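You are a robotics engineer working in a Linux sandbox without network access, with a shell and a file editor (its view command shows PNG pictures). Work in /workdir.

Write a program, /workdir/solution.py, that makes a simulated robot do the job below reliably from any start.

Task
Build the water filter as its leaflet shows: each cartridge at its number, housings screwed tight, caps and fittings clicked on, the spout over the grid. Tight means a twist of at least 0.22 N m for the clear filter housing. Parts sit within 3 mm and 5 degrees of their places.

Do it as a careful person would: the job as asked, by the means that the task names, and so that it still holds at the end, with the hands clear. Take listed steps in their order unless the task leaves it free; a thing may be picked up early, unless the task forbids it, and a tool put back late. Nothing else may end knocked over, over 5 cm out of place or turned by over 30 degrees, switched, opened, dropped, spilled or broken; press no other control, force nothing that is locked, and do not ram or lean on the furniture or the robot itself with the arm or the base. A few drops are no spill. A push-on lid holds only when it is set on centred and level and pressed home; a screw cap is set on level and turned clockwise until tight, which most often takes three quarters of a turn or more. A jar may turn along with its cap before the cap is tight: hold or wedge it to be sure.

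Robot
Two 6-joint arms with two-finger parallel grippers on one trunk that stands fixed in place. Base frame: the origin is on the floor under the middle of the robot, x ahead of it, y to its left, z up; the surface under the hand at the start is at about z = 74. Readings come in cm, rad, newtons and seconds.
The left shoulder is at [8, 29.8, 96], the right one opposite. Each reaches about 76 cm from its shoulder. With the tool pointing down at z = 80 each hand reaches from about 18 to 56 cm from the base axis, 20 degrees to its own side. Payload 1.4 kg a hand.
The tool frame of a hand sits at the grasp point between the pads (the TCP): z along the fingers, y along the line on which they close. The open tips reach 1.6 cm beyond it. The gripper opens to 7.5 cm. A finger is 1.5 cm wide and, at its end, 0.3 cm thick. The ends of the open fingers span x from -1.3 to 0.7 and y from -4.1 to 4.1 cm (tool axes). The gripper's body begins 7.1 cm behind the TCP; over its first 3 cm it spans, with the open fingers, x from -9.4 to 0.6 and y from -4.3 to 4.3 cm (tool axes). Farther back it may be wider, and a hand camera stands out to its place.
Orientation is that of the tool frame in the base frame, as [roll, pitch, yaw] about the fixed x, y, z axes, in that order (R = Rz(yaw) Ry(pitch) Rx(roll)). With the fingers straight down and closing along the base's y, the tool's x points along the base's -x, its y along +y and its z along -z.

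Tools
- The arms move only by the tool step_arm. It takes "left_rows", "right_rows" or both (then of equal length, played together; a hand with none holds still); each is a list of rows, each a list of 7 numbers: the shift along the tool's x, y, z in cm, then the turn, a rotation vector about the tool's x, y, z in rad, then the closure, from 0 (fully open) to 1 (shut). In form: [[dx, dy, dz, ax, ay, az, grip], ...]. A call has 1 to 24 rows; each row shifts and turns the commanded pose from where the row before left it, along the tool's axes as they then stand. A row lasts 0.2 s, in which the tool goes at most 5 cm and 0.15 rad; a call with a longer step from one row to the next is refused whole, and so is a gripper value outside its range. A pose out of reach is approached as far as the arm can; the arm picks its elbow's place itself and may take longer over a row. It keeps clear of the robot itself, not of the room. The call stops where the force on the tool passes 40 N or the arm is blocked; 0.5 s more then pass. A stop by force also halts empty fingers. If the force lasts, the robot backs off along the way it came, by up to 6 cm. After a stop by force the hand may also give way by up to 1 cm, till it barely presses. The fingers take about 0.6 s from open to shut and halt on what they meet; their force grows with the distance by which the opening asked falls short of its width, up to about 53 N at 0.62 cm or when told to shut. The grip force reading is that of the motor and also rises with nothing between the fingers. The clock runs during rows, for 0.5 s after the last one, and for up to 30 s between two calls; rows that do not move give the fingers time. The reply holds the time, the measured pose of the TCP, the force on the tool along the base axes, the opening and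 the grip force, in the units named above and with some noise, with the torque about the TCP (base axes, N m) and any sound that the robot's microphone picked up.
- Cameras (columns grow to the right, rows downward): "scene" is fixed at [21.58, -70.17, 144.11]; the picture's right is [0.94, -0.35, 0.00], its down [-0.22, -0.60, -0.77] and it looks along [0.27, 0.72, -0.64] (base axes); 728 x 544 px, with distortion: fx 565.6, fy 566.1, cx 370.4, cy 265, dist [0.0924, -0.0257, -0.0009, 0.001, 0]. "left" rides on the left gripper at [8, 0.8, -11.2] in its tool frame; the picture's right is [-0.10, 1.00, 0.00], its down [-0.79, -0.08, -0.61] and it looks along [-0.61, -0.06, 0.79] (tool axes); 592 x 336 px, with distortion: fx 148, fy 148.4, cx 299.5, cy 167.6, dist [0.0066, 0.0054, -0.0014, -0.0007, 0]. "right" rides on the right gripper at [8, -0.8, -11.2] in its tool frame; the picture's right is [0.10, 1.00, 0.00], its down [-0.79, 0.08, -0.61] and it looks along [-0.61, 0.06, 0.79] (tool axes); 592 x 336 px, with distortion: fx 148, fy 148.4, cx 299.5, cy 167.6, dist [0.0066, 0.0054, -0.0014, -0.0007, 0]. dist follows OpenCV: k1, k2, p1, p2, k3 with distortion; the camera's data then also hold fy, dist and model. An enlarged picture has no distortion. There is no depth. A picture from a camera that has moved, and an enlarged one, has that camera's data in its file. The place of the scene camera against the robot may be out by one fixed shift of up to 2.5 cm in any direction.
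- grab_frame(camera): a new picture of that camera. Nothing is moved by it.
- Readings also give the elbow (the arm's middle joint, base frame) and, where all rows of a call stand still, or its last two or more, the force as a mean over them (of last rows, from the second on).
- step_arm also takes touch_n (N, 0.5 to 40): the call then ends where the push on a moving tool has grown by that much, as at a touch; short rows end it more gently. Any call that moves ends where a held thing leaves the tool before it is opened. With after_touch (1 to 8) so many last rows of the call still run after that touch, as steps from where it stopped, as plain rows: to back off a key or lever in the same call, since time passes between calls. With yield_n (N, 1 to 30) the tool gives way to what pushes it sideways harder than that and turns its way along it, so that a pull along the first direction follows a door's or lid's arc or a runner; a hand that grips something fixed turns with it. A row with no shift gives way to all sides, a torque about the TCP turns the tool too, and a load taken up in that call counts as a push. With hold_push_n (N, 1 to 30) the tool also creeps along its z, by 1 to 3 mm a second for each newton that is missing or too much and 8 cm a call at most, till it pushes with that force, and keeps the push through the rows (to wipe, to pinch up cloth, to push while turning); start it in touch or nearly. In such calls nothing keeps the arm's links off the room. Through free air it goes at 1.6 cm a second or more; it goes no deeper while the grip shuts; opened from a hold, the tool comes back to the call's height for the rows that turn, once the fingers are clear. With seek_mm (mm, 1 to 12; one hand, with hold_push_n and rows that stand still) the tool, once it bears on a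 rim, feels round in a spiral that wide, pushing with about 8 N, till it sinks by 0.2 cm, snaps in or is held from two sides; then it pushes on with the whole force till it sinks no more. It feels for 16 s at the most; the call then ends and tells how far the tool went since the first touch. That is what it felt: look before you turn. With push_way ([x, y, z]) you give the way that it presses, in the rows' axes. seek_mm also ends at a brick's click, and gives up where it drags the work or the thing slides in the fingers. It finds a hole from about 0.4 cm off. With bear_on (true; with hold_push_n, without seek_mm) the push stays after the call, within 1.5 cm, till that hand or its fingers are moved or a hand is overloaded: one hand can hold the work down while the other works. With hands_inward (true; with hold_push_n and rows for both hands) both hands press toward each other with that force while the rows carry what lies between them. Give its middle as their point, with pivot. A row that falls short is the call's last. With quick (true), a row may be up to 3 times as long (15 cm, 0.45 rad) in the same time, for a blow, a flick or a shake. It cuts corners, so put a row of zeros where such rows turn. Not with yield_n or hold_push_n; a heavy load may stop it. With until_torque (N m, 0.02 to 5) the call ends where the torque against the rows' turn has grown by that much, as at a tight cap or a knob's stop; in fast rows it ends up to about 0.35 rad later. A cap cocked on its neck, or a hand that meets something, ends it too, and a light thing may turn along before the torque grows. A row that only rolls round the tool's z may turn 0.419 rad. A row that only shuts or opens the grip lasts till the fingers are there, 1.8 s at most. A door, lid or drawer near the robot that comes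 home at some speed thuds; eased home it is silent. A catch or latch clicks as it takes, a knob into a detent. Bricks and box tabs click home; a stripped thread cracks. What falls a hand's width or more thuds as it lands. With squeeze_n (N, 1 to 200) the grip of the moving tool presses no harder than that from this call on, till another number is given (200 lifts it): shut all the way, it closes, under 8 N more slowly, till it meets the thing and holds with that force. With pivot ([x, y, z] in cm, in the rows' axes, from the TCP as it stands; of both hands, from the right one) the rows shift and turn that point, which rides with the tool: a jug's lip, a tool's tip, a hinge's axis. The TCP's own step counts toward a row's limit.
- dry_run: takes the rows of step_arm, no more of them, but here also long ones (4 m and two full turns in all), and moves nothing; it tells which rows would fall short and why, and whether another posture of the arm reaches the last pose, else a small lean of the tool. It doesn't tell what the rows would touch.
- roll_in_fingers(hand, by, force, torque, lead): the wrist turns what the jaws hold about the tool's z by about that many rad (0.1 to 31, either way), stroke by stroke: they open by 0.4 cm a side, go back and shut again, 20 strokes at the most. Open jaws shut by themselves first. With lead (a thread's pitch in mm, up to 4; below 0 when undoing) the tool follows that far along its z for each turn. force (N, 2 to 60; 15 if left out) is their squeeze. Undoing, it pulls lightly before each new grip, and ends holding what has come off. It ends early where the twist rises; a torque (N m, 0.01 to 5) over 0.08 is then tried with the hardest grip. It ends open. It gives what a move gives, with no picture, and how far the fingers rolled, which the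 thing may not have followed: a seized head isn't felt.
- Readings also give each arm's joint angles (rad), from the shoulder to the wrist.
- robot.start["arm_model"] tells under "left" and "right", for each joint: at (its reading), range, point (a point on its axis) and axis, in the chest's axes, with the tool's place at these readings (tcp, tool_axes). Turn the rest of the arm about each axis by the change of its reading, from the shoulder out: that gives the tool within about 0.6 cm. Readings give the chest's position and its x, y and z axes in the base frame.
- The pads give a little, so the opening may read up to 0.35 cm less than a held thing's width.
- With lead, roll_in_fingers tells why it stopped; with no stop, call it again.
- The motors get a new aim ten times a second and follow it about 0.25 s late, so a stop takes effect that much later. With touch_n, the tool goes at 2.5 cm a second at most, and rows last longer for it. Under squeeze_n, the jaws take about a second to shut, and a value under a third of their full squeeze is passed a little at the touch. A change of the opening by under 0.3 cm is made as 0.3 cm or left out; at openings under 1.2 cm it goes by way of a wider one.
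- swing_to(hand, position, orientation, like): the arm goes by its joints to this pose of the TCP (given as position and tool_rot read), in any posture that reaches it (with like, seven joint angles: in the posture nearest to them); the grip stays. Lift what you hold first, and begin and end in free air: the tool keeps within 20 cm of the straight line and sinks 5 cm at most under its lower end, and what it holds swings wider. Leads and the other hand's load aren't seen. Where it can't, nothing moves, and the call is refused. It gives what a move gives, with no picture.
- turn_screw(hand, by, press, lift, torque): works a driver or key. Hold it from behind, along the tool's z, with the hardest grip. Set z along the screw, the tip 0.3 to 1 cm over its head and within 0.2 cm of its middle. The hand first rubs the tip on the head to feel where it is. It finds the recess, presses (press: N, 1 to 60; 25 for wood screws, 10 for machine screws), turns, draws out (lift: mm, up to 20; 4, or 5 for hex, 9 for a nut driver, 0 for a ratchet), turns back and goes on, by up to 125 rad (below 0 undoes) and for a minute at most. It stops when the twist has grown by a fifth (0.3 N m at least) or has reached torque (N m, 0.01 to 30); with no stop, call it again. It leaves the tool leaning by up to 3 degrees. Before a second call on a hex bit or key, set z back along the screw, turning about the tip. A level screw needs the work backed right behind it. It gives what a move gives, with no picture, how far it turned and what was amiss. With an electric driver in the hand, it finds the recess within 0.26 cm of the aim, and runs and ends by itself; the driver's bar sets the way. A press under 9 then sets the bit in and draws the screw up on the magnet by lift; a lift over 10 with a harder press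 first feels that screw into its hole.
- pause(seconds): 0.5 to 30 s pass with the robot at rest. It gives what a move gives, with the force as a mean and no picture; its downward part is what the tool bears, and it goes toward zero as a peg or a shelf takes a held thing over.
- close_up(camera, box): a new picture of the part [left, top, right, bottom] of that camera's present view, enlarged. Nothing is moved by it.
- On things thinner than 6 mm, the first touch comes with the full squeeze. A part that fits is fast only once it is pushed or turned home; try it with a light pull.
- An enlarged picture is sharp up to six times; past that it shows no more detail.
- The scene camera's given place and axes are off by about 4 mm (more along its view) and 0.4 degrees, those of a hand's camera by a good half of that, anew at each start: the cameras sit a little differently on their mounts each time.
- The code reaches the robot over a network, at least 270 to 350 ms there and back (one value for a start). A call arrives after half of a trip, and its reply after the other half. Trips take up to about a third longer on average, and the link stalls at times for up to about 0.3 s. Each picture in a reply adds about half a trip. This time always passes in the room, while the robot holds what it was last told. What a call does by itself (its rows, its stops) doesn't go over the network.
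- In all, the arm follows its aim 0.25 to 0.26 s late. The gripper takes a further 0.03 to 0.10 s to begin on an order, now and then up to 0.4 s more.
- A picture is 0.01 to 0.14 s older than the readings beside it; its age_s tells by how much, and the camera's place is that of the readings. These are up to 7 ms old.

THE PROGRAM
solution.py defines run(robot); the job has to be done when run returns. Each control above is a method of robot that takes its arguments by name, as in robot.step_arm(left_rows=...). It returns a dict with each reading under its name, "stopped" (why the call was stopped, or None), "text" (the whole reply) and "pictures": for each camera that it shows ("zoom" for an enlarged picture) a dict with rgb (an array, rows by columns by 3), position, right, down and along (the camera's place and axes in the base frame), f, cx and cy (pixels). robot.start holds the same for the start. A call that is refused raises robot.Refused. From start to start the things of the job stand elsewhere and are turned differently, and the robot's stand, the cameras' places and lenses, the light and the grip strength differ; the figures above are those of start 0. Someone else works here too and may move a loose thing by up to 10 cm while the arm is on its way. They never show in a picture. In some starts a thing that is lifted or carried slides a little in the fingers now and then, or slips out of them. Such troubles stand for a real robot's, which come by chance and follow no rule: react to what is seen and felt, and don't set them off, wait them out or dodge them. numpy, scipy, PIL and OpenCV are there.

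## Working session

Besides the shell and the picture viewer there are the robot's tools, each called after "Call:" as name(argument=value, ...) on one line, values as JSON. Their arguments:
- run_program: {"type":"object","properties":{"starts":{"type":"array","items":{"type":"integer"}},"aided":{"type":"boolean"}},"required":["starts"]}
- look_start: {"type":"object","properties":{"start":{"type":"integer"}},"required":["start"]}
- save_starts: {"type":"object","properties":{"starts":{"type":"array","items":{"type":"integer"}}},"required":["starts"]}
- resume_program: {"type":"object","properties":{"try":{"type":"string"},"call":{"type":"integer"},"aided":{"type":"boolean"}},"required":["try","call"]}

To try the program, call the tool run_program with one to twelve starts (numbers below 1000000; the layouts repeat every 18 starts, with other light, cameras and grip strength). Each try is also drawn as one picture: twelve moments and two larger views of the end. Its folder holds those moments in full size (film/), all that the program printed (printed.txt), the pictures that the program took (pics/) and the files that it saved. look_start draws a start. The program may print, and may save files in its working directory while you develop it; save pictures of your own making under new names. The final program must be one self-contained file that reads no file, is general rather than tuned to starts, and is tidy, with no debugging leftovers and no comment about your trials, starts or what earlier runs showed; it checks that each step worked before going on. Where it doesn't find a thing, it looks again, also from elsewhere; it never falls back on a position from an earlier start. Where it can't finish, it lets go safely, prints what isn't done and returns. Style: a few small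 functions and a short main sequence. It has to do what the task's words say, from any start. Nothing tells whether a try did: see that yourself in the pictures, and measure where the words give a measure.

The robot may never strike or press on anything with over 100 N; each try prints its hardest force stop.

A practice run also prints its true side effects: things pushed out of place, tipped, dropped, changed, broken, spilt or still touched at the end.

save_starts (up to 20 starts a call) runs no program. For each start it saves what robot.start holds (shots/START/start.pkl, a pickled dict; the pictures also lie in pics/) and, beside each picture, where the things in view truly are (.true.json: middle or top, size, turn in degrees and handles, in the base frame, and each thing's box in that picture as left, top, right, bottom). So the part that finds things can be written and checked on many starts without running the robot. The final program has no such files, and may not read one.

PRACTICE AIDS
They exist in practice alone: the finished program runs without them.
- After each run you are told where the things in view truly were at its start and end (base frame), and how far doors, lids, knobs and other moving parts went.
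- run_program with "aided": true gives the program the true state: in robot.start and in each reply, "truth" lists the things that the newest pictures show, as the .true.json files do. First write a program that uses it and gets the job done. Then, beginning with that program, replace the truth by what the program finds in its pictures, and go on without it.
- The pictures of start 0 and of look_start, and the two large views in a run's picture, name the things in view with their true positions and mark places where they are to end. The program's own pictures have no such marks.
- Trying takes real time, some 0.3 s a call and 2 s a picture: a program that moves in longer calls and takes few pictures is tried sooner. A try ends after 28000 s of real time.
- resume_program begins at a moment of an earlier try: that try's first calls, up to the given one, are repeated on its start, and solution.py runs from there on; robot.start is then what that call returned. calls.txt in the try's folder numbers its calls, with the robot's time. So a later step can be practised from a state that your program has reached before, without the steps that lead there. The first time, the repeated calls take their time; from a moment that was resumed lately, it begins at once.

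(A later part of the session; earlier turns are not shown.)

```bash
cd /workdir; cat src/e_arm.py src/h_planning.py
```

```text
# ---------------------------------------------------------------- an arm and its camera

FULL_OPENING = 7.5
FRICTION = np.array([.001, .003, .003, .009, .009, .009])  # how far each joint trails its command
STIFFNESS = np.array([300, 450, 290, 25, 13, 9])  # N m per rad
SCENE_VIEW = [0, 0, 728, 544]
TABLE_VIEW = [152, 0, 448, 168]  # the part of a hand's picture that the gripper leaves free


def camera_pose(picture):
    axes = Rotation.from_matrix(np.array([picture[key] for key in ('right', 'down', 'along')]).T)
    return pose(picture['position'], axes.as_rotvec())


class Camera:
    """lens holds the data of the camera's whole picture, and camera its pose."""

    def __init__(self, robot, name):
        self.robot, self.name, self.lens = robot, name, robot.start['pictures'][name]
        self.table = table_tint(raw_tints(self.lens['rgb']))

    def hand(self):
        return []

    def view(self, picture, blockers):
        return View(picture, self.camera, [*self.hand(), *blockers], self.table)

    def close_up(self, box):
        return self.robot.close_up(camera=self.name, box=[int(edge) for edge in box])['pictures']['zoom']

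    def picture(self, box, blockers=()):
        return self.view(self.close_up(box), blockers)

    def zoom(self, points, margin, blockers=()):
        """A picture enlarged on these points."""
        wide = View(self.lens, self.camera)
        seen = apply(inv(self.camera), points)
        at = wide.pixels(np.eye(4), points)[seen[:, 2] > 3]
        if not ((at > 0) & (at < wide.size)).all(1).any():
            raise Setback('out of sight')
        pad = margin * wide.focal / max(np.median(seen[:, 2]), 5)
        low, high = np.maximum(at.min(0) - pad, 0), np.minimum(at.max(0) + pad, wide.size)
        half = wide.size * np.clip(((high - low) / wide.size).max(), 1 / 6, 1) / 2
        middle = np.clip((low + high) / 2, half, wide.size - half)
        return self.picture([*(middle - half), *(middle + half)], blockers)


class SceneCamera(Camera):
    """The fixed camera."""

    def __init__(self, robot):
        super().__init__(robot, 'scene')
        self.camera = camera_pose(self.lens)


class Arm(Camera):
    """An arm, commanded in true poses: its readings are corrected by what the calibration finds."""

    def __init__(self, robot, name):
        super().__init__(robot, name)
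        self.side, self.offsets, self.shift = 1 if name == 'left' else -1, np.zeros(6), np.zeros(3)
        self.read(robot.start)
        self.aim, self.trail, self.closure = self.angles, np.zeros(6), 0.
        self.mount = self.stated_mount = inv(forward(self.side, self.angles)) @ camera_pose(self.lens)
        self.parked = self.aside(.9)
        self.goal, self.mishaps = self.tool, []  # the last pose asked for, and those at which something went wrong
        self.snapped = False  # whether a snap has been heard since a part was last fetched
        self.part = self.load = self.width = self.origin = None  # what it holds, how, and where it took it

    def read(self, reply):
        self.reply = reply
        turn = Rotation.from_euler('xyz', reply[f'{self.name}_tool_rot']).as_rotvec()
        self.note(pose(reply[f'{self.name}_position'], turn))
        self.opening = reply[f'{self.name}_gripper_width']

    def note(self, tool):
        self.angles = inverse(self.side, tool)
        self.bent = self.angles + sag(self.side, self.angles)

    @property
    def joints(self):
        return self.bent + self.offsets

    @property
    def tool(self):
        return self.place(self.joints)

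    def place(self, joints):
        return pose(self.shift) @ forward(self.side, joints)

    def solve(self, tools):
        return inverse(self.side, pose(-self.shift) @ tools)

    def room(self, joints):
        """How far the joints are from the ends of their ranges."""
        return np.minimum(joints - self.offsets - LOW, HIGH - joints + self.offsets).min(-1)

    def over(self, azimuth, radius, height, lean=0., roll=0.):
        """A tool pose given from the shoulder; azimuth and roll count outward, the fingers lean away."""
        swung = pose((6, 30 * self.side, height)) @ spin('z', azimuth * self.side) @ pose((radius, 0, 0))
        return swung @ spin('y', PI - lean) @ spin('z', roll * self.side)

    def overlook(self, x, y):
        """A tool pose high above all things, in which the camera has this point of the table in its free view."""
        ahead, outward = x - 6, y * self.side - 30
        far = np.hypot(ahead, outward)
        lean = np.clip((far - 25) / 90, .05, .5)
        radius = np.clip(far + 8.6 + 11 * lean - 37 * np.tan(lean + .27), 20, 52)
        return self.over(np.arctan2(outward, ahead), radius, 102, lean)

    def aside(self, azimuth):
        """A tool pose out of the other arm's way, in sight of the base."""
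        return self.over(azimuth, 22, 102, .15, azimuth + .4)

    def step(self, rows, **options):
        """Plays the rows; gives why they were stopped, or None."""
        rows = [[*map(float, row), self.closure] for row in rows]
        self.read(self.robot.step_arm(**{f'{self.name}_rows': rows}, **options))
        self.snapped |= 'snap' in self.reply['text']
        return self.reply['stopped']

    def play(self, aims, **options):
        """Commands these joint angles one after another, from the first, which is the present command."""
        tools = forward(self.side, aims)
        stopped = self.step(log(inv(tools[:-1]) @ tools[1:]), **options)
        self.aim, self.trail = (self.angles, np.zeros(6)) if stopped else (aims[-1], self.trail)
        return stopped

    def follow(self, path, speed=1., **options):
        """Moves through these joint angles, easing in and out and making up for the joints' friction."""
        path, self.goal = np.vstack([self.joints, path]), self.place(path[-1])
        fine = np.vstack([path[:1]] + [np.linspace(a, b, 9)[1:] for a, b in zip(path, path[1:])])
        tools = forward(self.side, fine)
        steps = log(inv(tools[:-1]) @ tools[1:])
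        way = np.r_[0, np.maximum(norm(steps[:, :3], axis=1) / 4.2, norm(steps[:, 3:], axis=1) / .115).cumsum()]
        count = int(1.45 * way[-1] / speed) + 2
        if count > 24:
            half = np.searchsorted(way, way[-1] / 2).clip(1, len(way) - 2)
            return self.follow(fine[1:half + 1], speed, **options) or self.follow(fine[half + 1:], speed, **options)
        times = np.linspace(0, 1, count + 1)
        eased = way[-1] * (times / 4 + 3 / 8 * (1 - np.cos(PI * times)))
        goals = np.array([np.interp(eased, way, joint) for joint in fine.T]).T
        goals -= np.outer(times, sag(self.side, fine[-1]) - sag(self.side, fine[0]))
        aims, trail = [np.clip(self.aim, self.angles - FRICTION - .01, self.angles + FRICTION + .01)], self.trail
        for change in np.diff(goals, axis=0):
            before, trail = trail, np.clip(trail + 5 * change, -FRICTION, FRICTION)
            aims.append(aims[-1] + change + trail - before)
        self.trail = trail
        before = self.joints; stopped = self.play(aims, **options); note_move(self, before, fine[-1], trail, count, options, stopped); return stopped  # dev
        return self.play(aims, **options)

    def line(self, tool, speed=.5, **options):
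        """Moves the tool straight to a pose."""
        motion = log(inv(self.tool) @ tool)
        path = self.solve(self.tool @ exp(np.outer(np.linspace(0, 1, 6)[1:], motion)))
        if self.room(path).min() < -.06:
            raise Setback('out of reach')
        return self.follow(path, speed, **options)

    def reach(self, tool, **options):
        """Moves the tool straight to a pose, and again while the soft joints leave it short."""
        for _ in range(3):
            stopped = self.line(tool, **options)
            if self.miss(tool) < .22:
                break
        return stopped

    def settle(self, tool):
        """Moves gently toward a pose, and then takes out the strain from whatever it has met."""
        lead, trail = self.aim - self.angles, self.trail
        if not self.line(tool, .3, touch_n=10):
            self.play([self.aim, self.angles + lead])
            self.trail = trail

    def miss(self, tool):
        """How far the tool is from a pose, in cm, counting a turn as the way that it makes at 8 cm."""
        motion = log(inv(self.tool) @ tool)
        return max(norm(motion[:3]), 8 * norm(motion[3:]))

    def update_part(self):
        """Moves the held part's pose along with the tool."""
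        if self.part:
            self.part.frame = self.tool @ self.load

    def update_load(self):
        """Takes from the held part's pose how it sits in the fingers."""
        if self.part:
            self.load = inv(self.tool) @ self.part.frame

    def centre(self, goal):
        """Brings the load's foot over a point, by the two joints with the least friction."""
        joints = np.eye(6)[[0, 2]]
        for attempt in range(8):
            here = (self.tool @ self.load)[:3, 3]
            if norm((goal - here)[:2]) < .05 + attempt / 100:
                break
            slopes = ((self.place(self.joints + 1e-3 * joints) @ self.load)[:, :3, 3] - here).T / 1e-3
            aims = self.aim, self.aim + np.linalg.solve(slopes[:2], (goal - here)[:2]) * (.9, .6) @ joints
            self.play(aims)

    def bearing(self, force):
        """The options that keep the tool pressed down with this force."""
        return dict(hold_push_n=force, push_way=(-forward(self.side, self.angles)[2, :3]).tolist())

    def push(self, point, force):
        """Pushes straight down with a point on the tool until a snap, and eases off; gives the force that was felt.

        Each joint is commanded beyond its angle by what its share of the force takes, so that no force goes sideways.
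        """
        heights = (self.place(self.joints + 1e-3 * np.eye(7, 6, -1)) @ point)[:, 2, 3]
        per_newton = 10 * (heights[0] - heights[1:]) / STIFFNESS
        aim, felt = self.aim + self.solve(raised(self.tool, -.2)) - self.joints, 0
        for _ in range(5):
            aim = aim + .7 * (force + 1 - felt) * per_newton
            stopped = self.play(np.linspace(self.aim, aim, 6))
            felt = self.reply[f'{self.name}_ft_force'][2]
            say('   push', self.reply[f'{self.name}_ft_force'], (self.tool @ point)[:3, 3], stopped)  # dev
            if stopped or felt > force - 2 or 'snap' in self.reply['text']:
                break
        if not stopped:
            self.play(np.linspace(aim, aim - 1.2 * felt * per_newton, 6))
        return felt

    def twist(self, frame, angle):
        """Grips hard, strains clockwise about a frame's upright axis and eases off; gives the torque that was felt."""
        self.grip(0, 50)
        start = self.aim
        turned = self.solve(frame @ spin('z', -angle) @ inv(frame) @ self.tool)
        self.play(np.linspace(start, start + turned - self.joints, 4))
        self.step(np.zeros((2, 6)))
        force, torque = (self.reply[f'{self.name}_ft_{what}'] for what in ('force', 'torque'))
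        felt = torque[2] + np.cross((self.tool - frame)[:3, 3] / 100, force)[2]
        self.play(np.linspace(self.aim, start, 3))
        return felt

    def grip(self, opening, squeeze=200):
        self.closure = float(np.clip(1 - opening / FULL_OPENING, 0, 1))
        self.step(np.zeros((1, 6)), squeeze_n=squeeze)

    @property
    def camera(self):
        return self.tool @ self.mount

    def hand(self):
        """The bodies of the gripper as its camera sees them."""
        fingers = [Body(FINGERS[side], self.tool @ pose((0, side * self.opening / 2, 0))) for side in (-1, 1)]
        return fingers + [Body(PALM, self.tool)]

    def limbs(self, joints):
        frames = pose(self.shift) @ np.array(links(self.side, joints))
        return [Body(shape, frames[link]) for link, shape in LIMBS.items()] + [Body(PALM, frames[-1])]

    def close_up(self, box):
        picture = super().close_up(box)
        self.note(camera_pose(picture) @ inv(self.stated_mount))
        return picture

    def find_fingers(self):
        """Corrects the camera's place on the gripper by where it sees the open fingers."""
        view = self.picture([180, 110, 420, 246])
        view.blockers = self.hand()[2:]
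        fit = locate([view], OPEN_JAWS, self.tool, doubt(self.mount, .25, .005))
        return inv(fit.frame) @ self.camera if fit.support > .4 else None
# ---------------------------------------------------------------- keeping clear

def gripper_balls():
    """Balls that fill the gripper: centre, radius with a margin, and the side of the finger that each rides on."""
    balls = [(x, y, -8.6, 1.5, 0) for x in (-7.9, -5.6, -3.2, -.9) for y in (-3.1, -1, 1, 3.1)]
    balls += [(-4.4, 0, -12, 3.2, 0), (-4.4, 0, -15.5, 4, 0), (-4.4, 0, -19.5, 4.5, 0),
              (1.5, 0, -13, 1.4, 0), (5, 0, -13, 1.4, 0), (8.6, .5, -12, 2, 0), (8.6, -.5, -12, 2, 0)]
    for z in (1.4, .7, -.1, -1, -2, -3.1, -4.3, -5.6):
        back, thick = (np.interp(-z, -FINGER_SECTIONS[:, 0], FINGER_SECTIONS[:, i]) for i in (1, 2))
        balls += [(x, side * thick / 2, z, thick / 2, side) for side in (-1, 1)
                  for x in np.linspace(back + thick / 2, .63 - thick / 2, 3 if z > -.5 else 5)]
    balls = np.array(balls)
    return balls[:, :3], balls[:, 3] + .03 * norm(balls[:, :3] - (0, 0, 1.4), axis=1), balls[:, 4]


BALLS, BALL_RADII, BALL_SIDES = gripper_balls()
SLACK = 1.3  # by how much the fingers open wider than the thing between them
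RING_DIP = .45  # how much deeper than planned the fingers go round a ring, so that their tips may rest on what it lies on


def gaps(points, radii, bodies, floor=TABLE):
    """For each set of balls, its distance from the table and the bodies, up to 3 cm."""
    flat, radii = points.reshape(-1, 3), np.broadcast_to(radii, points.shape[:-1]).ravel()
    gap = np.minimum(flat[:, 2] - floor - radii, 3)
    for body in bodies:
        corners = apply(body.frame, body.shape.skin)
        near = np.flatnonzero(flat[:, 2] - radii < corners[:, 2].max() + 3.5)
        near = near[norm(flat[near] - body.middle, axis=1) - radii[near] < body.shape.radius + 3]
        gap[near] = np.minimum(gap[near], body.shape.distance(apply(inv(body.frame), flat[near])) - radii[near])
    return gap.reshape(points.shape[:-1]).min(-1)


def clearance(tools, openings, bodies, floor=TABLE):
    """The gripper's distance from the table and the bodies at these poses."""
    balls = BALLS + np.multiply.outer(np.multiply.outer(openings, BALL_SIDES / 2), (0, 1, 0))
    return gaps(apply(tools, balls), BALL_RADII, bodies, floor)


def freedom(arm, tools, openings, bodies):
    """The clearance, counting the trunk too, which the arm keeps off by its own readings."""
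    read = forward(arm.side, arm.solve(tools) - arm.offsets)
    return np.minimum(clearance(tools, openings, bodies), clearance(read, openings, [TRUNK], -np.inf))


def backed(tools, distance=4):
    """The poses from which the open fingers come to these: up and back."""
    return pose(distance * unit(UP - tools[..., :3, 2])) @ tools


def travel(arm, tool, bodies, speed=1.):
    """Moves to a pose, as high over the bodies as the hand and its load need."""
    ends, paths = np.array([arm.tool, tool]), []
    for height in ends[:, 2, 3].max() + np.array([0, 3, 6, 10, 14, 19, 25]):
        tops, low = arm.solve(raised(ends, height - ends[:, 2, 3])), LOW + arm.offsets + .06
        tops += np.outer(np.maximum(low[2] - tops[:, 2], 0), (0, -.5, 1, -.5, 0, 0))
        corners = [arm.joints, *np.clip(tops, low, HIGH + arm.offsets - .06), arm.solve(tool)]
        path = np.vstack([np.linspace(a, b, 13)[1:] for a, b in zip(corners, corners[1:])])
        tools = arm.place(path)
        gap = freedom(arm, tools, arm.opening, bodies)
        if arm.part:
            gap = np.minimum(gap, gaps(apply(tools @ arm.load, arm.part.shape.skin), .3, bodies))
        away = [norm(tools[:, :3, 3] - end[:3, 3], axis=1) for end in ends]
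        needed = np.minimum(np.minimum(gap[0] + .15 * away[0], gap[-1] + .15 * away[1]) - .3, 2.5)
        paths.append((min((gap - needed).min(), 0), -height, ndimage.uniform_filter1d(path, 3, 0, mode='nearest')))
        if paths[-1][0] == 0:
            break
    path = np.vstack([max(paths, key=lambda option: option[:2])[2][:-1], corners[-1]])
    if arm.follow(path, speed) or arm.miss(tool) > 3:
        raise Setback('the arm did not get there')


def viewpoints(arm, point, bodies, count):
    """Tool poses from which the camera has a free, close view of a point, from ways far apart."""
    ways = unit(RANDOM.normal(size=(3000, 3)) * (1, 1, .3) + 1.2 * UP)
    eyes = point + ways * RANDOM.uniform(21, 32, (len(ways), 1))
    turns = np.cross(UP, -ways)
    turns = unit(turns) * np.arccos(-ways[:, 2:])
    cameras = pose(eyes, turns) @ spin('z', RANDOM.uniform(-PI, PI, len(ways))) @ spin('x', -.45)
    tools = cameras @ inv(arm.mount)
    good = np.flatnonzero((arm.room(arm.solve(tools)) > .1) & (ways[:, 2] > .55))
    good = good[freedom(arm, tools[good], FULL_OPENING, bodies) > 2.5]
    hidden = np.any([body.hides(eyes[good], point + 1.5 * UP, .5) for body in bodies], 0)
    chosen, last = [], arm.joints
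    while len(chosen) < count and len(good):
        apart = np.min([np.ones(len(good))] + [norm(ways[good] - ways[i], axis=1) for i in chosen], 0)
        cost = .5 * norm(arm.solve(tools[good]) - last, axis=1) + 3 * hidden + norm(eyes[good] - point, axis=1) / 20
        chosen.append(good[(cost - 4 * np.minimum(apart, .7)).argmin()])
        last = arm.solve(tools[chosen[-1]])
    return tools[chosen]


# ---------------------------------------------------------------- choosing grasps

def tool_costs(arm, tools, widths, bodies, lift, among=True, leeway=0.):
    """How awkward these tool poses are for taking or leaving a thing; infinite where they can't be used.

    among: which of them to rate; leeway: how much of the margins round the gripper may be used up.
    """
    costs = np.full(tools.shape[:-2], np.inf)
    index = np.flatnonzero(np.broadcast_to(among, costs.shape))
    tools, widths = tools.reshape(-1, 4, 4)[index], np.broadcast_to(widths, costs.shape).flat[index]
    openings = np.minimum(widths + SLACK, FULL_OPENING)
    stops = tools, backed(tools), raised(tools, lift)
    room = np.min([arm.room(arm.solve(stop)) for stop in stops], 0)
    gap = np.where(room > .04 - leeway / 10, 3., -9.)
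    gap[gap > 0] = clearance(tools[gap > 0], openings[gap > 0], [])
    for stop, opening in zip((*stops, tools), (openings, openings, openings, widths)):
        open_yet = gap > -leeway
        if open_yet.any():
            gap[open_yet] = np.minimum(gap[open_yet], freedom(arm, stop[open_yet], opening[open_yet], bodies))
    awkward = (3 * np.maximum(1 - gap / .7, 0) ** 2 + 3 * np.maximum(1 - room / .35, 0) ** 2
               + (1 + tools[:, 2, 2]) + abs(tools[:, 2, 1]) + abs(arm.solve(tools)[:, 5]) / 5
               + norm(tools[:, :2, 3] - (6, 30 * arm.side), axis=1) / 30
               + sum(1.5 * (norm((tools - tool)[:, :3, :3], axis=(1, 2)) < .4) for tool in arm.mishaps))
    costs.flat[index] = np.where(gap > -leeway, awkward, np.inf)
    return costs


@cache
class Grasps:
    """The ways to hold a kind of thing: the tool's pose in its frame, the width held and a cost."""

    def __init__(self, kind):
        tilts = np.radians(np.arange(-133, 134, 7))
        rows = [(pinch @ spin('y', PI + tilt) @ pose(-depth * UP), width, cost + .3 * depth)
                for pinch, width, cost in PINCHES[kind] for tilt in tilts for depth in (1.1, .4)[:1 + (width > .6)]]
        frames, widths, costs = map(np.array, zip(*rows))
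        self.kind, self.itself = kind, [Body(kind, pose())]
        palm = gaps(apply(frames, BALLS[BALL_SIDES == 0]), BALL_RADII[BALL_SIDES == 0], self.itself, -np.inf)
        fits = (clearance(frames, widths + 1, self.itself, -np.inf) > .2) & (palm > 1)
        self.frames, self.widths, self.costs = frames[fits], widths[fits], costs[fits]

    def rate(self, arms, frames, bodies, lift, among=(True, True), leeway=0.):
        """The costs of the grasps on the thing at these poses, by arm, pose and grasp."""
        tools = frames[:, None] @ self.frames
        costs = np.array([tool_costs(arm, tools, self.widths, bodies, lift, only, leeway) for arm, only in zip(arms, among)])
        at, index = np.nonzero(np.isfinite(costs).any(0))
        for way in (2, 4):
            coming = inv(frames)[at] @ backed(tools[at, index], way)
            snags = clearance(coming, self.widths[index] + SLACK, self.itself, -np.inf) < .1
            costs[:, at[snags], index[snags]] = np.inf
        return costs


class Hold:
    """How a thing is to be held: by which arm, with the tool at which pose in its frame, and across what width."""

    def __init__(self, arm, grasps, turn, index):
        self.arm, self.width = arm, grasps.widths[index]
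        self.grasp = raised(grasps.kind.twins[turn] @ grasps.frames[index], -RING_DIP * (grasps.kind is RING))


def cheapest(costs):
    if not np.isfinite(costs.min()):
        raise Setback('there is no way to hold it')
    return np.unravel_index(costs.argmin(), costs.shape)


def plan_turn(arms, part, angle, bodies, leeway):
    """A hold from above on an upright part, and how much of a turn about its axis can be made in that hold."""
    grasps, costs = Grasps(part.shape), [np.zeros(2)]
    angles = np.linspace(0, angle, int(abs(angle) / .26) + 2)
    for frame in part.frame @ spin('z', angles):
        costs.append(grasps.rate(arms, frame @ part.shape.twins, bodies, 0, np.isfinite(costs[-1]), leeway))
    costs = np.maximum.accumulate(costs[1:])[1:] + grasps.costs + 4 * (1 + grasps.frames[:, 2, 2])
    length, arm, turn, index = cheapest((costs.T + 2 * len(costs) / np.arange(1, len(angles))).T)
    say('  turn', arms[arm].name, np.degrees(angles[length + 1]), 'of', np.degrees(angle), 'cost', costs[length, arm, turn, index], 'lean', np.degrees(np.arccos(-grasps.frames[index][2, 2])), grasps.frames[index][2, 3])  # dev
    return Hold(arms[arm], grasps, turn, index), angles[length + 1]


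def taking_costs(arms, part, bodies, leeway=0.):
    """The costs of the grasps on a loose part, by arm, turn and grasp; one that seems sunk is set on the table."""
    grasps, sunk = Grasps(part.shape), TABLE - apply(part.frame, part.shape.points)[:, 2].min()
    frames = raised(part.frame, sunk * (sunk > -.6)) @ part.shape.twins
    return grasps.rate(arms, frames, bodies, 3, leeway=leeway) + grasps.costs


def plan_carry(arms, part, goals, lift, bodies, later, table, leeway):
    """The first hold of the cheapest way to take a part to one of its goals, and the station to leave it at, if any.

    With bodies that come later, it has to wait at a station that is clear of those.
    """
    grasps, twins = Grasps(part.shape), part.shape.twins
    taking, bodies = taking_costs(arms, part, bodies, leeway), [*bodies, *later]
    first, last = taking.min(1), grasps.rate(arms, goals, bodies, lift, leeway=leeway).min(1)
    direct = last[None] + (np.inf if later else 0)
    ends, totals, rated = [None], first + direct, []
    for among, enough in ((np.isfinite(first) | np.isfinite(last), 9), ((True, True), 21)):
        if totals.min() < enough:
            break
        ends += stations(part.shape, table, bodies)
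        rated += [grasps.rate(arms, frame @ twins, bodies, 3, among).min(1) for frame in ends[len(totals):]]
        costs, onward = np.array(rated), np.full(len(rated), np.inf)
        for _ in range(3):
            holding = np.minimum(last, (costs + onward[:, None, None]).min(0)) + grasps.costs
            onward = 2 + (costs + holding).min((1, 2))
        totals = first + np.vstack([direct, costs + onward[:, None, None]])
    end, arm, index = cheapest(totals)
    say('  plan', arms[arm].name, totals.min(), first[arm, index], 'station' if end else '', 'lean', *(np.degrees(np.arccos(np.clip(-(f @ grasps.frames[index])[2, 2], -1, 1))).round() for f in (part.frame, ends[end] if end else goals[0])), 'w', grasps.widths[index])  # dev
    return Hold(arms[arm], grasps, taking[arm, :, index].argmin(), index), ends[end]
```

```bash
cd /workdir; cat src/a_geometry.py src/c_parts.py; cat dev/build.py dev/xk.py dev/sum.sh dev/tr.sh
```

```text
"""Builds the water filter of the leaflet with two arms. Lengths are in cm, poses are 4 x 4 matrices."""
from contextlib import suppress
from copy import copy
from functools import cache, cached_property
from itertools import islice

import cv2
import numpy as np
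from numpy.linalg import inv, norm
from scipy import ndimage
from scipy.optimize import least_squares
from scipy.spatial import ConvexHull
from scipy.spatial.transform import Rotation

cv2.setNumThreads(1)
RANDOM = np.random.default_rng(0)
PI = np.pi
UP = np.array([0., 0., 1.])
TABLE = 74.0


class Setback(Exception):
    """A step did not work; it may be tried again."""


# ---------------------------------------------------------------- poses

def pose(shift=(0, 0, 0), turn=(0, 0, 0)):
    """The pose, or array of poses, with this shift and rotation vector."""
    shift, turn = np.broadcast_arrays(np.asarray(shift, float), np.asarray(turn, float))
    out = np.zeros(shift.shape[:-1] + (4, 4))
    out[..., :3, :3] = Rotation.from_rotvec(turn.reshape(-1, 3).copy()).as_matrix().reshape(shift.shape + (3,))
    out[..., :3, 3] = shift
    out[..., 3, 3] = 1
    return out


def spin(axis, angle):
    return pose(turn=np.multiply.outer(angle, np.eye(3)['xyz'.index(axis)]))


def exp(twist):
    return pose(twist[..., :3], twist[..., 3:])


def log(frame):
    turn = Rotation.from_matrix(frame[..., :3, :3].reshape(-1, 3, 3)).as_rotvec()
    return np.concatenate([frame[..., :3, 3], turn.reshape(frame.shape[:-2] + (3,))], -1)


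def apply(frame, points):
    return np.asarray(points, float) @ np.swapaxes(frame[..., :3, :3], -1, -2) + frame[..., None, :3, 3]


def unit(vectors):
    return vectors / (norm(vectors, axis=-1, keepdims=True) + 1e-12)


def circle(count):
    return np.arange(count) * 2 * PI / count


def raised(frames, height):
    return pose(np.multiply.outer(height, UP)) @ frames


def level(frame, height):
    """The frame set upright at this height."""
    return pose((*frame[:2, 3], height), (0, 0, np.arctan2(frame[1, 0], frame[0, 0])))


def doubt(frame, shift, turn):
    """Columns: the small motions of these sizes along and about the axes of frame, as twists."""
    axes, origin = frame[:3, :3], frame[:3, 3]
    twists = np.block([[axes, np.cross(origin, axes.T).T], [np.zeros((3, 3)), axes]])
    return twists * np.r_[np.broadcast_to(shift, 3), np.broadcast_to(turn, 3)]


def climb(score, frames, spread, rounds=6, brood=60):
    """Improves each frame by ever smaller random motions; gives frames and scores, best first."""
    for level in range(rounds):
        twists = RANDOM.normal(size=(len(frames), brood, spread.shape[-1])) @ np.swapaxes(spread, -1, -2)
        twists[:, 0] = 0
        trials = frames[:, None] @ exp(twists * .7 ** level)
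        scores = score(trials.reshape(-1, 4, 4)).reshape(len(frames), brood)
        frames = trials[np.arange(len(frames)), scores.argmax(1)]
    order = np.argsort(-scores.max(1))
    return frames[order], scores.max(1)[order]


# ---------------------------------------------------------------- kinematics

LOW = np.array([-2.58, -1.536, .56, -1.536, -1.536, -2.059])  # with a straighter elbow the force readings run wild
HIGH = np.array([2.58, 2.059, 3.054, 1.536, 1.536, 2.059])


def links(side, joints):
    """Frames of the six links and of the tool; side is 1 for the left arm, -1 for the right."""
    q = np.moveaxis(np.asarray(joints, float), -1, 0)
    chain = [((6, 30 * side, 96), 'z', q[0]), ((2, 0, 0), 'y', q[1]), ((0, 0, 26.4), 'y', q[2] - PI / 2),
             ((24.5, 0, 6), 'y', q[3]), ((7.4, 0, 0), 'z', -q[4]), ((0, 0, 0), 'x', q[5]),
             ((16.63, 0, -4.4), 'y', PI / 2)]
    frames = [np.eye(4)]
    for shift, axis, angle in chain:
        frames.append(frames[-1] @ pose(shift, np.multiply.outer(angle, np.eye(3)['xyz'.index(axis)])))
    return frames[1:]


def forward(side, joints):
    return links(side, joints)[-1]


def inverse(side, tool):
    """The joint angles for these tool poses; out of reach they lie beyond the joints' ranges."""
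    x, y, z, place = (tool[..., :3, i] for i in range(4))
    wrist = place - 16.63 * z - 4.4 * x - (6, 30 * side, 96)
    yaw = np.arctan2(wrist[..., 1], wrist[..., 0])
    cos, sin = np.cos(yaw), np.sin(yaw)
    across = [v[..., 1] * cos - v[..., 0] * sin for v in (x, y, z)]
    pitch = np.arctan2(-z[..., 2], z[..., 0] * cos + z[..., 1] * sin)
    out = np.hypot(wrist[..., 0], wrist[..., 1]) - 2 - 7.4 * np.cos(pitch)
    up = wrist[..., 2] + 7.4 * np.sin(pitch)
    upper, fore = 26.4, np.hypot(24.5, 6)
    bend = np.arccos(np.clip((out ** 2 + up ** 2 - upper ** 2 - fore ** 2) / (2 * upper * fore), -1, 1))
    shoulder = np.arctan2(out, up) - np.arctan2(fore * np.sin(bend), upper + fore * np.cos(bend))
    elbow = bend + np.arctan2(6, 24.5)
    return np.stack([yaw, shoulder, elbow, pitch - shoulder - elbow + PI / 2,
                     -np.arcsin(np.clip(across[2], -1, 1)), np.arctan2(across[0], across[1])], -1)


def sag(side, joints):
    """How far the joints give under the arm's weight."""
    frames = links(side, joints)
    masses = [(1, (0, 0, 13), 1.2), (2, (12, 0, 4), .9), (3, (4, 0, 0), .4), (5, (6, 0, 0), 1.)]
    give = np.zeros(6)
    for joint, axis, softness in ((1, (0, 1, 0), .0007), (2, (0, 1, 0), .0031), (3, (0, 1, 0), .0052),
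                                  (4, (0, 0, -1), .017)):
        moment = sum(mass * (apply(frames[link], [at])[0] - frames[joint][:3, 3])
                     for link, at, mass in masses if link >= joint)
        give[joint] = softness * np.cross(moment, -.098 * UP) @ frames[joint][:3, :3] @ axis
    return give
# ---------------------------------------------------------------- the things of the job

COLOURS = {  # tints and how much they vary
    'red': [(1.05, -.08, -.5), (.25, .13, .5)], 'orange': [(.7, -.38, -.3), (.15, .12, .4)],
    'blue': [(-.33, .53, -.35), (.2, .16, .5)], 'wood': [(.43, -.19, -.28), (.09, .07, .3)],
    'white': [(.155, .045, .25), (.06, .055, .33)], 'steel': [(.145, .08, .15), (.07, .06, .6)],
    'grey': [(.12, .115, -.35), (.06, .055, .3)], 'black': [(.13, .09, -1.1), (.1, .08, .45)]}
BASE_HEIGHT = 3.3
NECKS = [(4.2, 8.8, 0), (4.2, 0, 0), (4.2, -8.8, 0)]
SPOUT_STUB, KNOB_STUB, ELBOW_STUB = (-4.4, 10.2, 0), (-4.4, -5.2, 0), (-4.4, -10.4, 0)
NECK_HEIGHT = 1.52
DISH_FRAME = (-4.4, 3, 0)
FINGER_SECTIONS = np.array([(1.45, -.52, .25), (.25, -1.35, .49), (-1.35, -2.87, .83), (-3.15, -4.94, 1.56),
                            (-5.2, -8.97, 2.42), (-6.6, -9.1, 2.3)])  # height, back edge and thickness
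FINGERTIP = pose((.05, 0, 1.5))  # the middle of the edge in which the shut fingers end


def base_shape():
    corner = lathe((.5, -2.8), (.6, -2.7), (.6, -.45), (.54, -.23), (.38, -.06), (.15, 0), sides=12)
    solids = [Solid('white', np.vstack([corner + (.2 + x, y, 0) for x in (-7.9, 7.9) for y in (-12.4, 12.4)])),
              Solid('white', block(6.24, 9.24, 0, .4, DISH_FRAME), block(5.74, 8.74, 0, .4, DISH_FRAME))]
    for at in NECKS:
        solids += [Solid('grey', *(lathe((radius, 0), (radius, NECK_HEIGHT), at=at) for radius in (2.38, 2.03))),
                   Solid('grey', lathe((.59, 0), (.59, 2.76), (.4, 3), at=at, sides=24))]
    for at in (SPOUT_STUB, KNOB_STUB, ELBOW_STUB):
        solids.append(Solid('grey', lathe((.58, 0), (.58, 1.16), (.44, 1.41), at=at, sides=24)))
    return Shape(*solids)


def over_base(base, points):
    return (abs(apply(inv(base), points)[..., :2]) < (8.6, 13)).all(-1)


def finger_solids(side, opening=0.):
    cuts = [[(x, side * (opening / 2 + y), z) for x in (back, .63) for y in (0, thick)]
            for z, back, thick in FINGER_SECTIONS]
    return [Solid('black', np.vstack(pair), along=UP) for pair in zip(cuts, cuts[1:])]


BASE = base_shape()
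FINGERS = {side: Shape(*finger_solids(side)) for side in (-1, 1)}
OPEN_JAWS = Shape(*finger_solids(-1, 7.5)[:4], *finger_solids(1, 7.5)[:4])
PALM = Shape(Solid('black', block(9.6, 9.4, -9.4, -6.6, (-4.1, 0, 0))))
TRUNK = Body(Shape(Solid('black', block(20, 88, 70, 85.7, (6.5, 0, 0))),
                   *(Solid('black', block(10, 11, 85, 103, (3.8, y, 0))) for y in (-30, 30))), pose())
LIMBS = {1: Shape(Solid('white', block(9, 9, -5, 31))), 2: Shape(Solid('white', block(34, 9, -4, 10, (12, 0, 0)))),
         3: Shape(Solid('black', block(14, 8, -4, 8, (4, 0, 0)))),
         6: Shape(Solid('black', block(7, 7, -17, -9, (-4.4, 0, 0))), Solid('black', block(12, 4, -14.5, -10.5, (5, 0, 0))))}


class Kind(Shape):
    """A kind of loose thing; its frame is at the middle of its foot, with z up as it is built in.

    rests: how it may lie on the table; wobble: how far it may lean from that; fold: the turns about z that leave it
    the same; under: the colours of what lies on it.
    """
    see_through = 'clear'

    def __init__(self, name, solids, rests=(pose(),), wobble=.01, fold=24, under=()):
        super().__init__(*solids)
        self.name, self.colours, self.rests, self.wobble = name, [solids[0].colour, *under], np.array(rests), wobble
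        self.twins = spin('z', circle(fold))

    @cached_property
    def probes(self):
        """Points in the solids of the thing's own colour, and points a little outside its shape."""
        points = RANDOM.uniform(self.low - 1.3, self.high + 1.3, (9000, 3))
        inside = np.any([solid.holds(points, .02) for solid in self.solids if solid.colour in self.colours], 0)
        return scatter(points[inside], 60, 0), scatter(points[abs(self.distance(points) - 1) < .3], 60, 0)

    def likeness(self, tints):
        return np.max([np.exp(-(((tints - middle) / spread) ** 2).sum(-1) / 2)
                       for middle, spread in np.float32([COLOURS[colour] for colour in self.colours])], 0)

    def resembles(self, colour):
        return colour in COLOURS and self.likeness(COLOURS[colour][0]) > .1

    def apart(self, one, others):
        """How far poses of the thing are from one pose."""
        marks = [(0, 0, 0), (0, 0, self.high[2] + self.high[0]), (0, self.low[1] * (len(self.twins) < 3), 0)]
        return norm(apply(one @ self.twins[:2], marks) - apply(others, marks)[..., None, :, :], axis=-1).max(-1).min(-1)


def lying(height, middle, roll=0., slope=0.):
    """The pose of a thing on its side, with this point of its axis at this height."""
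    return pose((0, 0, height)) @ spin('y', PI / 2 + slope) @ pose((0, 0, -middle), (0, 0, roll))


def cartridge(colour):
    return Kind(f'{colour} cartridge', [Solid(colour, lathe((1.9, 0), (1.9, 9.38), (1.7, 9.6))),
                                        Solid('grey', lathe((.67, 9.6), (.67, 10.08), (.55, 10.3), sides=24))],
                [pose(), lying(1.9, 4.7)])


RING = Kind('ring', [Solid('red', lathe((2.95, .1), (2.95, .39)), lathe((2.44, .1), (2.44, .39))),
                     Solid('red', lathe((2.95, .39), (2.85, .5)), lathe((2.44, .39), (2.54, .5)))],
            [pose((0, 0, z)) for z in (0, 1.8)], .12)
CARTRIDGES = [cartridge(colour) for colour in ('white', 'black', 'orange')]
CAP = Kind('cap', [Solid('blue', lathe((1.5, 0), (1.5, 1.17), (1.3, 1.38)))], [pose(), lying(1.5, .69)])
KNOB = Kind('knob', [Solid('black', lathe((1.5, 0), (1.5, 2.05), (1.2, 2.4)))], [pose(), lying(1.5, 1.2)])
HOUSING = Kind('housing', [Solid('blue', lathe((2.88, 0), (2.88, 1.73)), lathe((2.47, 0), (2.47, 1.73))),
                           Solid('blue', lathe((2.88, 9.05), (2.88, 10.6)), lathe((2.6, 9.05), (2.6, 10.6))),
                           Solid('clear', lathe((2.8, .1), (2.8, 11), (2.04, 11.6)))], [pose(), lying(2.88, 5.8)])
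DISH = Kind('dish', [Solid('grey', block(5.55, 8.5, 0, 1.58), block(5.11, 8.06, .24, 1.58))], fold=2)
GRID = Kind('grid', [*[Solid('steel', block(.26, 7.7, 0, 2.3, (x, 0, 0))) for x in (-2.22, 2.22)],
                     *[Solid('steel', block(4.7, .7, 2.15, 2.3, (0, 1.167 * y, 0))) for y in range(-3, 4)]], fold=2)
ELBOW = Kind('elbow', [Solid('grey', lathe((1.1, 0), (1.1, 2.66), (.79, 3.05)), lathe((.62, 0), (.62, 1.4))),
                       Solid('grey', apply(pose((0, 0, 2.12), (PI / 2, 0, 0)),
                                           lathe((.67, .8), (.67, 2.04), (.57, 2.34), sides=24)))],
             [pose(), lying(1.1, 1.5, .23), lying(1.1, 1.5, PI - .23)], .04, 1)
SPOUT = Kind('spout', [Solid('steel', lathe((1.69, 0), (1.69, 2.77), (.8, 3.55), sides=48), lathe((.6, 0), (.6, 1.4))),
                       Solid('steel', lathe((.48, 3.55), (.48, 9), sides=24), along=UP),
                       *bent_tube('steel', pose((0, -3.53, 9), (0, PI / 2, 0)), 3.53, .48,
                                  np.linspace(PI / 2, 3 * PI / 2, 9))],
             [*[lying(z, 2.77, roll, slope) for z, slope in ((1.68, .13), (2.2, 0)) for roll in (0, PI)], pose(1.2 * UP)],
             .12, 1)
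RING_RACK = Kind('ring rack', [Solid('wood', block(7.7, 23.8, 0, 1)), Solid('wood', block(2, 23.8, 1, 1.77))],
                 fold=2, under=['red'])
SPOUT_RACK = Kind('spout rack', [Solid('wood', block(6, 11.6, 0, 1.2)),
                                 Solid('wood', lathe((.55, 1.2), (.55, 2.6), at=(0, 2.1, 0), sides=12))], fold=1)
LEAFLET = Kind('leaflet', [Solid('white', apply(spin('y', .41), block(.3, 43, 0, 30)))], fold=1)
LEAFLET.probes = [apply(spin('y', .41), points) for points in (
    [(0, y, z) for y in np.linspace(-21, 21, 15) for z in (.5, 3, 6, 10)],
    [(0, y, z) for y in (-23, 23) for z in range(1, 11)] + [(-1.5, y, -.6) for y in range(-20, 21, 2)])]
import glob,sys
def build(extra=None,path='/workdir/dev/sol.py',harness=True):
    t='\n\n'.join(open(f).read().strip('\n')+'\n' for f in sorted(glob.glob('/workdir/src/?_*.py')))
    if not harness:
        import re;t=re.sub(r'(?m)^.*# dev\n','',t).replace('# final: ','')
    if harness: t+='\n\n'+open('/workdir/dev/harness.py').read()
    if extra: t+='\n\n'+open(extra).read()
    import os
    open(path+str(os.getpid()),'w').write(t);os.replace(path+str(os.getpid()),path)
if __name__=='__main__':
    build()
    if len(sys.argv)>1: build(None if sys.argv[1]=='final' else sys.argv[1],'/workdir/solution.py',sys.argv[1]!='final')
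KEEP=True;TRIES=5;LIMIT=140
for d in "$@"; do echo; echo "## $d"; grep -E "^==|SETBACK|plan|tamp|push|down|misfit|turned stopped|press at| swivel" /workdir/runs/$d/trace.txt | sed 's/ cartridge//' | awk '/^==/{printf "\n%s %s %s c%s:",$2,$3,$4,$6;next} /SETBACK/{sub(/!! SETBACK/,"");printf " <<%s>>",$0;next} /plan/{printf " P(%s %s%s)",substr($2,1,1),$3,($5=="station"?" st":"");next} /tamp/{printf " T";next} /skipped/{printf " skip";next} /press at/{sub(/ *press at/,"");printf " press%s",$0;next} /push/{printf " p%d",$4;next} /down/{printf " d";next} /swivel/{printf " s%d",$2;next} /turned/{printf " t%s",$8;next} /misfit/{sub(/ *misfit/,"");gsub(/ +/," ");printf "%s",$0}'; done; echo
grep -E "^==|SETBACK|plan|turn|swivel|push|misfit|down|grasp| at |room|tamp|stock.* 0\.[0-3]" /workdir/runs/$1/trace.txt | cut -c1-${2:-120}
```

```bash
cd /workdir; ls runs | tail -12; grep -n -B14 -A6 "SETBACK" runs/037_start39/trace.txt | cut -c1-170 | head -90
```

```text
034_start21
034_start28
034_start34
035_start38
035_start51
035_start52
036_start18
036_start19
036_start70
037_start22
037_start23
037_start39
616-   push [-0.9, -1.6, 16.0] [33.67  5.68 79.61] None
617-   push [-0.4, 0.4, 24.3] [33.76  5.57 79.36] None
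618-  base by right #570  sup 0.65 n 1186 d [-0.1  0.6  0.9] mm tilt 0.4
619-  base by scene #572  sup 0.61 n 592 d [ 4.4 -7.3 -2.4] mm tilt 0.1
620-  part0/1 #573 knob sup 0.70 n 50 d [0.4 0.2 0.3] mm tilt 0.0
621-  misfit [0.44 0.34 0.02 0.  ]
622-== 16 spout 0 c 1054 t 2141.9
623-   wall 53.3 cpu 7.6 {'step_arm': 35.8, 'close_up': 9.1} MB 360
624-  inspect #575 spout sup 0.69 n 253 ov 0.59 d [-1.1  1.7 -3.1] mm tilt 1.8
625-  plan left 10.16 4.06 station lean 8.0 1.0 w 3.34
626-  part0/2 #577 spout sup 0.64 n 213 d [ 2.5 -2.7  5.6] mm tilt 1.3
627-   at [-1.37 -0.89 -0.06] 
628-   grasp 3.28 3.34
629-  part0/1 #578 spout sup 0.67 n 171 d [-2.2 -1.6 -0.5] mm tilt 0.2
630:!! SETBACK the arm did not get there c 1075
631-== 16 spout 1 c 1078 t 2207.2
632-   wall 54.1 cpu 7.7 {'step_arm': 36.4, 'close_up': 9.1} MB 360
633:!! SETBACK the arm did not get there c 1079
634-  find base #579  sup 0.67 n 1101 d [2.2 0.1 1.7] mm tilt 0.3
635-== 16 spout 2 c 1084 t 2215.8
636-   wall 54.2 cpu 7.8 {'step_arm': 36.4, 'close_up': 9.2} MB 360
637-  inspect #580 spout sup 0.42 n 245 ov 0.37 d [-5.2 -0.3  1. ] mm tilt 2.2
638-  plan left 3.18 1.08  lean 26.0 70.0 w 0.96
639-  part0/2 #582 spout sup 0.62 n 176 d [ 1.2  0.8 -1.1] mm tilt 1.3
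```

```bash
cd /workdir; grep -n -B12 -A8 "does not stay on" runs/037_start22/trace.txt runs/036_start19/trace.txt | cut -d/ -f3- | cut -c1-190 | head -70; cat dev/harness.py
```

```text
trace.txt-330-   off 2 [-2.84  2.14 19.01] [0.3 0.6 0.2] c 546
trace.txt-331-  base by left #289  sup 0.76 n 1265 d [-1.4 -1.4  1.4] mm tilt 0.5
trace.txt-332-  base by scene #291  sup 0.62 n 539 d [0.3 0.3 0.6] mm tilt 0.3
trace.txt-333-  part0/2 #292 housing sup 0.60 n 263 d [ 1.2 -1.   1.6] mm tilt 0.4
trace.txt-334-   off 0 [ 2.44 -0.72 -0.28] [-0.2  0.  -1. ] c 550
trace.txt-335-  base by left #294  sup 0.74 n 1268 d [ 1.1  0.7 -0.4] mm tilt 0.6
trace.txt-336-  base by scene #296  sup 0.61 n 524 d [-1.2 -0.9  2.7] mm tilt 0.3
trace.txt-337-  part0/2 #297 housing sup 0.57 n 252 d [-1.4 -0.   0.4] mm tilt 2.8
trace.txt-338-   down -0.3 [ 2.34 -2.51  4.36] 1.6 [-2.2, 1.2, 3.2] c 559
trace.txt-339-  base by left #299  sup 0.76 n 1069 d [0.  1.2 0.4] mm tilt 0.5
trace.txt-340-  base by scene #301  sup 0.60 n 569 d [-0.6 -2.1  1.2] mm tilt 0.3
trace.txt-341-  part0/3 #302 housing sup 0.52 n 313 d [ 0.8 -2.3 -0.9] mm tilt 1.6
trace.txt:342:!! SETBACK it does not stay on c 564
trace.txt-343-  find base #304  sup 0.75 n 1536 d [3.5 0.6 1.1] mm tilt 0.3
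trace.txt-344-== 10 housing 1 c 569 t 1065.4
trace.txt-345-   wall 22.9 cpu 4.7 {'step_arm': 13.7, 'close_up': 3.5} MB 357
trace.txt-346-  plan left 3.43 1.79  lean 25.0 28.0 w 5.76
trace.txt-347-  base by left #305  sup 0.70 n 1717 d [ 0.3  1.4 -0.5] mm tilt 0.3
trace.txt-348-  base by scene #307  sup 0.61 n 686 d [-1.2 -1.7  3.3] mm tilt 0.3
trace.txt-349-  part0/3 #308 housing sup 0.54 n 371 d [0.5 0.1 0.7] mm tilt 0.6
trace.txt-350-   at [ 1.42 -0.18  1.04] 
--
trace.txt-331-  base by left #289  sup 0.70 n 1495 d [-0.6  0.3  0.1] mm tilt 0.3
trace.txt-332-  part0/2 #291 housing sup 0.59 n 229 d [0.8 0.  0.2] mm tilt 0.4
trace.txt-333-   down -0.3 [ 2.4  -0.89  5.5 ] 0.1 [-1.6, 1.3, 0.2] c 547
trace.txt-334-  base by left #292  sup 0.68 n 1479 d [ 0.7 -0.1  0.9] mm tilt 0.2
trace.txt-335-  base by right #294  sup 0.71 n 472 d [-4.1  0.4 -6.5] mm tilt 0.4
trace.txt-336-  part0/2 #295 housing sup 0.60 n 234 d [ 1.2 -0.4  0.3] mm tilt 0.1
trace.txt-337-   off 0 [2.41 0.46 0.3 ] [ 0.1 -0.5  0.2] c 552
trace.txt-338-  base by left #297  sup 0.69 n 1472 d [ 1.   1.7 -1. ] mm tilt 0.3
trace.txt-339-  part0/2 #299 housing sup 0.60 n 236 d [ 0.2  0.6 -0.8] mm tilt 0.5
trace.txt-340-   down -0.3 [-0.04 -1.35  5.23] 0.3 [-1.6, 1.0, 2.8] c 558
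trace.txt-341-  base by left #300  sup 0.65 n 1425 d [0.8 0.6 2.2] mm tilt 0.1
trace.txt-342-  part0/3 #302 housing sup 0.59 n 256 d [ 0.8 -2.6  0.3] mm tilt 2.5
trace.txt:343:!! SETBACK it does not stay on c 562
trace.txt-344-  find base #303  sup 0.44 n 284 d [21.3 -2.2  8.7] mm tilt 6.6
trace.txt-345-  find base #304  sup 0.74 n 1189 d [-1.7 -0.5 -2.1] mm tilt 0.2
trace.txt-346-== 10 housing 1 c 569 t 1143.2
trace.txt-347-   wall 27.8 cpu 4.6 {'step_arm': 17.5, 'close_up': 4.9} MB 360
trace.txt-348-  plan right 3.59 1.88  lean 31.0 28.0 w 5.76
trace.txt-349-  base by right #305  sup 0.66 n 1648 d [-0.3  0.3  0.5] mm tilt 0.2
trace.txt-350-  base by scene #307  sup 0.69 n 1048 d [ 0.6 -1.3 -1.8] mm tilt 0.4
trace.txt-351-  part0/3 #308 housing sup 0.51 n 440 d [ 2.9 -2.6 -2.4] mm tilt 2.0
import pickle,time,sys,resource
np.set_printoptions(precision=3,suppress=True,linewidth=200)
class Logged:
    def __init__(s,robot,first=0): s._r=robot;s.start=pickle.load(open('/workdir/shots/0/start.pkl','rb')) if RESUME else robot.start;s.Refused=robot.Refused;s.n=first;s.log=[];s.t=robot.start.get('time_s',0)
    def __getattr__(s,name):
        f=getattr(s._r,name)
        def call(**k):
            s.n+=1;w=time.time();r=f(**k);WALL[name]=WALL.get(name,0)+time.time()-w;s.t=r.get('time_s',s.t)
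            s.last=r;note_call(s.n,name,k,r);s.truth=r.get('truth') or getattr(s,'__dict__').get('truth')
            return r
        return call
def note_call(n,name,k,r):
    if name=='close_up': return
    h='left' if 'left_rows' in k else 'right';rows=k.get(h+'_rows',[])
    s=[l for l in r['text'].split('\n') if not l.startswith(('left_','right_','chest','time_s','left joints','right joints'))]
    with open('calls.log','a') as f: f.write(f"{n} {r.get('time_s')} {name} {h} rows {len(rows)} {({a:b for a,b in k.items() if 'rows' not in a and a!='push_way'})} p {r.get(h+'_position')} F {r.get(h+'_ft_force')} w {r.get(h+'_gripper_width')} {r.get('stopped')} | {' '.join(s)}\n")
def _named():
    return {id(v):k for k,v in globals().items() if k.isupper() and type(v).__name__ in('Shape','Kind') and k!='_'}|{id(v):f'CARTRIDGES[{i}]' for i,v in enumerate(CARTRIDGES)}
def save(path,obj):
    names=_named()
    class P(pickle.Pickler):
        def persistent_id(s,o):
            if isinstance(o,Logged): return 'robot'
            if isinstance(o,type) and o.__name__ in globals() and globals()[o.__name__] is o: return o.__name__
            return names.get(id(o))
    with open(path,'wb') as f: P(f).dump(obj)
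def load(path,robot=None):
    class U(pickle.Unpickler):
        def persistent_load(s,k): return robot if k=='robot' else eval(k)
    with open(path,'rb') as f: return U(f).load()
WALL={};T0=time.time();KEEP=False;RESUME=None;STOP=99;TRIES=4;LIMIT=110;SHOTS=[];LOG=[]
def say(*a):
    t=' '.join(str(np.round(x,2)) if isinstance(x,(float,np.ndarray,np.floating)) else str(x) for x in a);LOG.append(t)
    with open('trace.txt','a') as f: f.write(t+'\n')
def shot(view,items,label=''):
    im=view.rgb.copy()
    for shape,frame in items:
        P,n=view.outline(shape,frame)
        for u in view.pixels(frame,P): cv2.circle(im,tuple(int(a) for a in np.round(u*16)),14,(255,0,255),-1,cv2.LINE_AA,4)
    cv2.putText(im,f'{len(SHOTS)} {label}',(4,18),0,.6,(255,255,0),2);cv2.imwrite(f'shot{len(SHOTS):03d}.jpg',im[...,::-1]);SHOTS.append(label)
def trace(tag,*a):
    if a and isinstance(a[0],Fit):
        fit,views,shape,guess=a;m=apply(guess,[shape.middle])[0];d=apply(fit.frame,[shape.middle])[0]-m
        say(f'  {tag} #{len(SHOTS)} {getattr(shape,"name","")} sup {fit.support:.2f} n {fit.found:.0f}',*([f'ov {fit.overlap:.2f}'] if hasattr(fit,'overlap') else []),'d',np.round(d*10,1),'mm tilt',np.degrees(np.arccos(np.clip(fit.frame[:3,2]@guess[:3,2],-1,1))).round(1))
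        if KEEP:
            vs=[]
            for v in views:
                w=View.__new__(View);w.__dict__={k:x for k,x in v.__dict__.items() if k not in('smooth','tints')};vs.append(w)
            save(f'fit{len(SHOTS):03d}.pkl',(tag,vs,shape,guess,fit.frame))
        for v in views: shot(v,[(shape,fit.frame)],tag)
    else: say(' ',tag,*a)
def state(arm,goal=None):
    r=arm.reply;n=arm.name;s=[l for l in r['text'].split('\n') if not l.startswith(('left_','right_','chest','time_s','left joints','right joints','right_','left_'))]
    T=arm.tool@(arm.load.frame if arm.load else np.eye(4));d=[] if goal is None else ['off',np.round((T-goal)[:3,3]*10,1),np.degrees(T[:2,2]).round(1)]
    say('   c',arm.robot.n,'t',r['time_s'],*d,'F',r[n+'_ft_force'],'Tz',r[n+'_ft_torque'][2],'w',arm.opening,r[n+'_finger_force'],'|',*s)
def truth_of(robot,part):
    T=[x for x in robot.__dict__.get('truth') or [] if all(w in x['name'] for w in part.shape.name.split())]
    if not T: return None
    x=min(T,key=lambda x:norm(x['centre']-part.middle));return x['centre'],x['tilt'],x['yaw']
def checkpoint(bench,step,attempt,work):
    if work is make_room and not attempt: return
    say('==',STEPS.index(step),step.kind.name,attempt,'c',bench.arm.robot.n,'t',bench.arm.robot.t)
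    bench.base.shape.__dict__.pop('grid',None) if bench.base.shape is not BASE else 0
    say('   wall',round((time.time()-T0)/60,1),'cpu',round(time.process_time()/60,1),{k:round(v/60,1) for k,v in WALL.items()},'MB',resource.getrusage(0).ru_maxrss//1024)
    save(f'state{bench.arm.robot.n}.pkl',(bench,bench.arm.robot.n,STEPS.index(step)))
    if STEPS.index(step)>=STOP or attempt>=TRIES or time.time()-T0>LIMIT*60: raise SystemExit
def resumed(bench,left):
    if not RESUME: return False
    robot=bench.arm.robot;old,robot.n,i=load('/workdir/runs/'+RESUME,robot);bench.__dict__.update(old.__dict__);del left[:i];return True
def note_move(arm,before,goal,trail,count,options,stopped):
    with open('moves.txt','a') as f: f.write(' '.join(map(str,[arm.robot.n,arm.side,count,int('touch_n' in options),int('hold_push_n' in options),int(bool(stopped)),*np.r_[before,goal,arm.joints,trail,arm.aim-arm.angles].round(5)]))+'\n')
```

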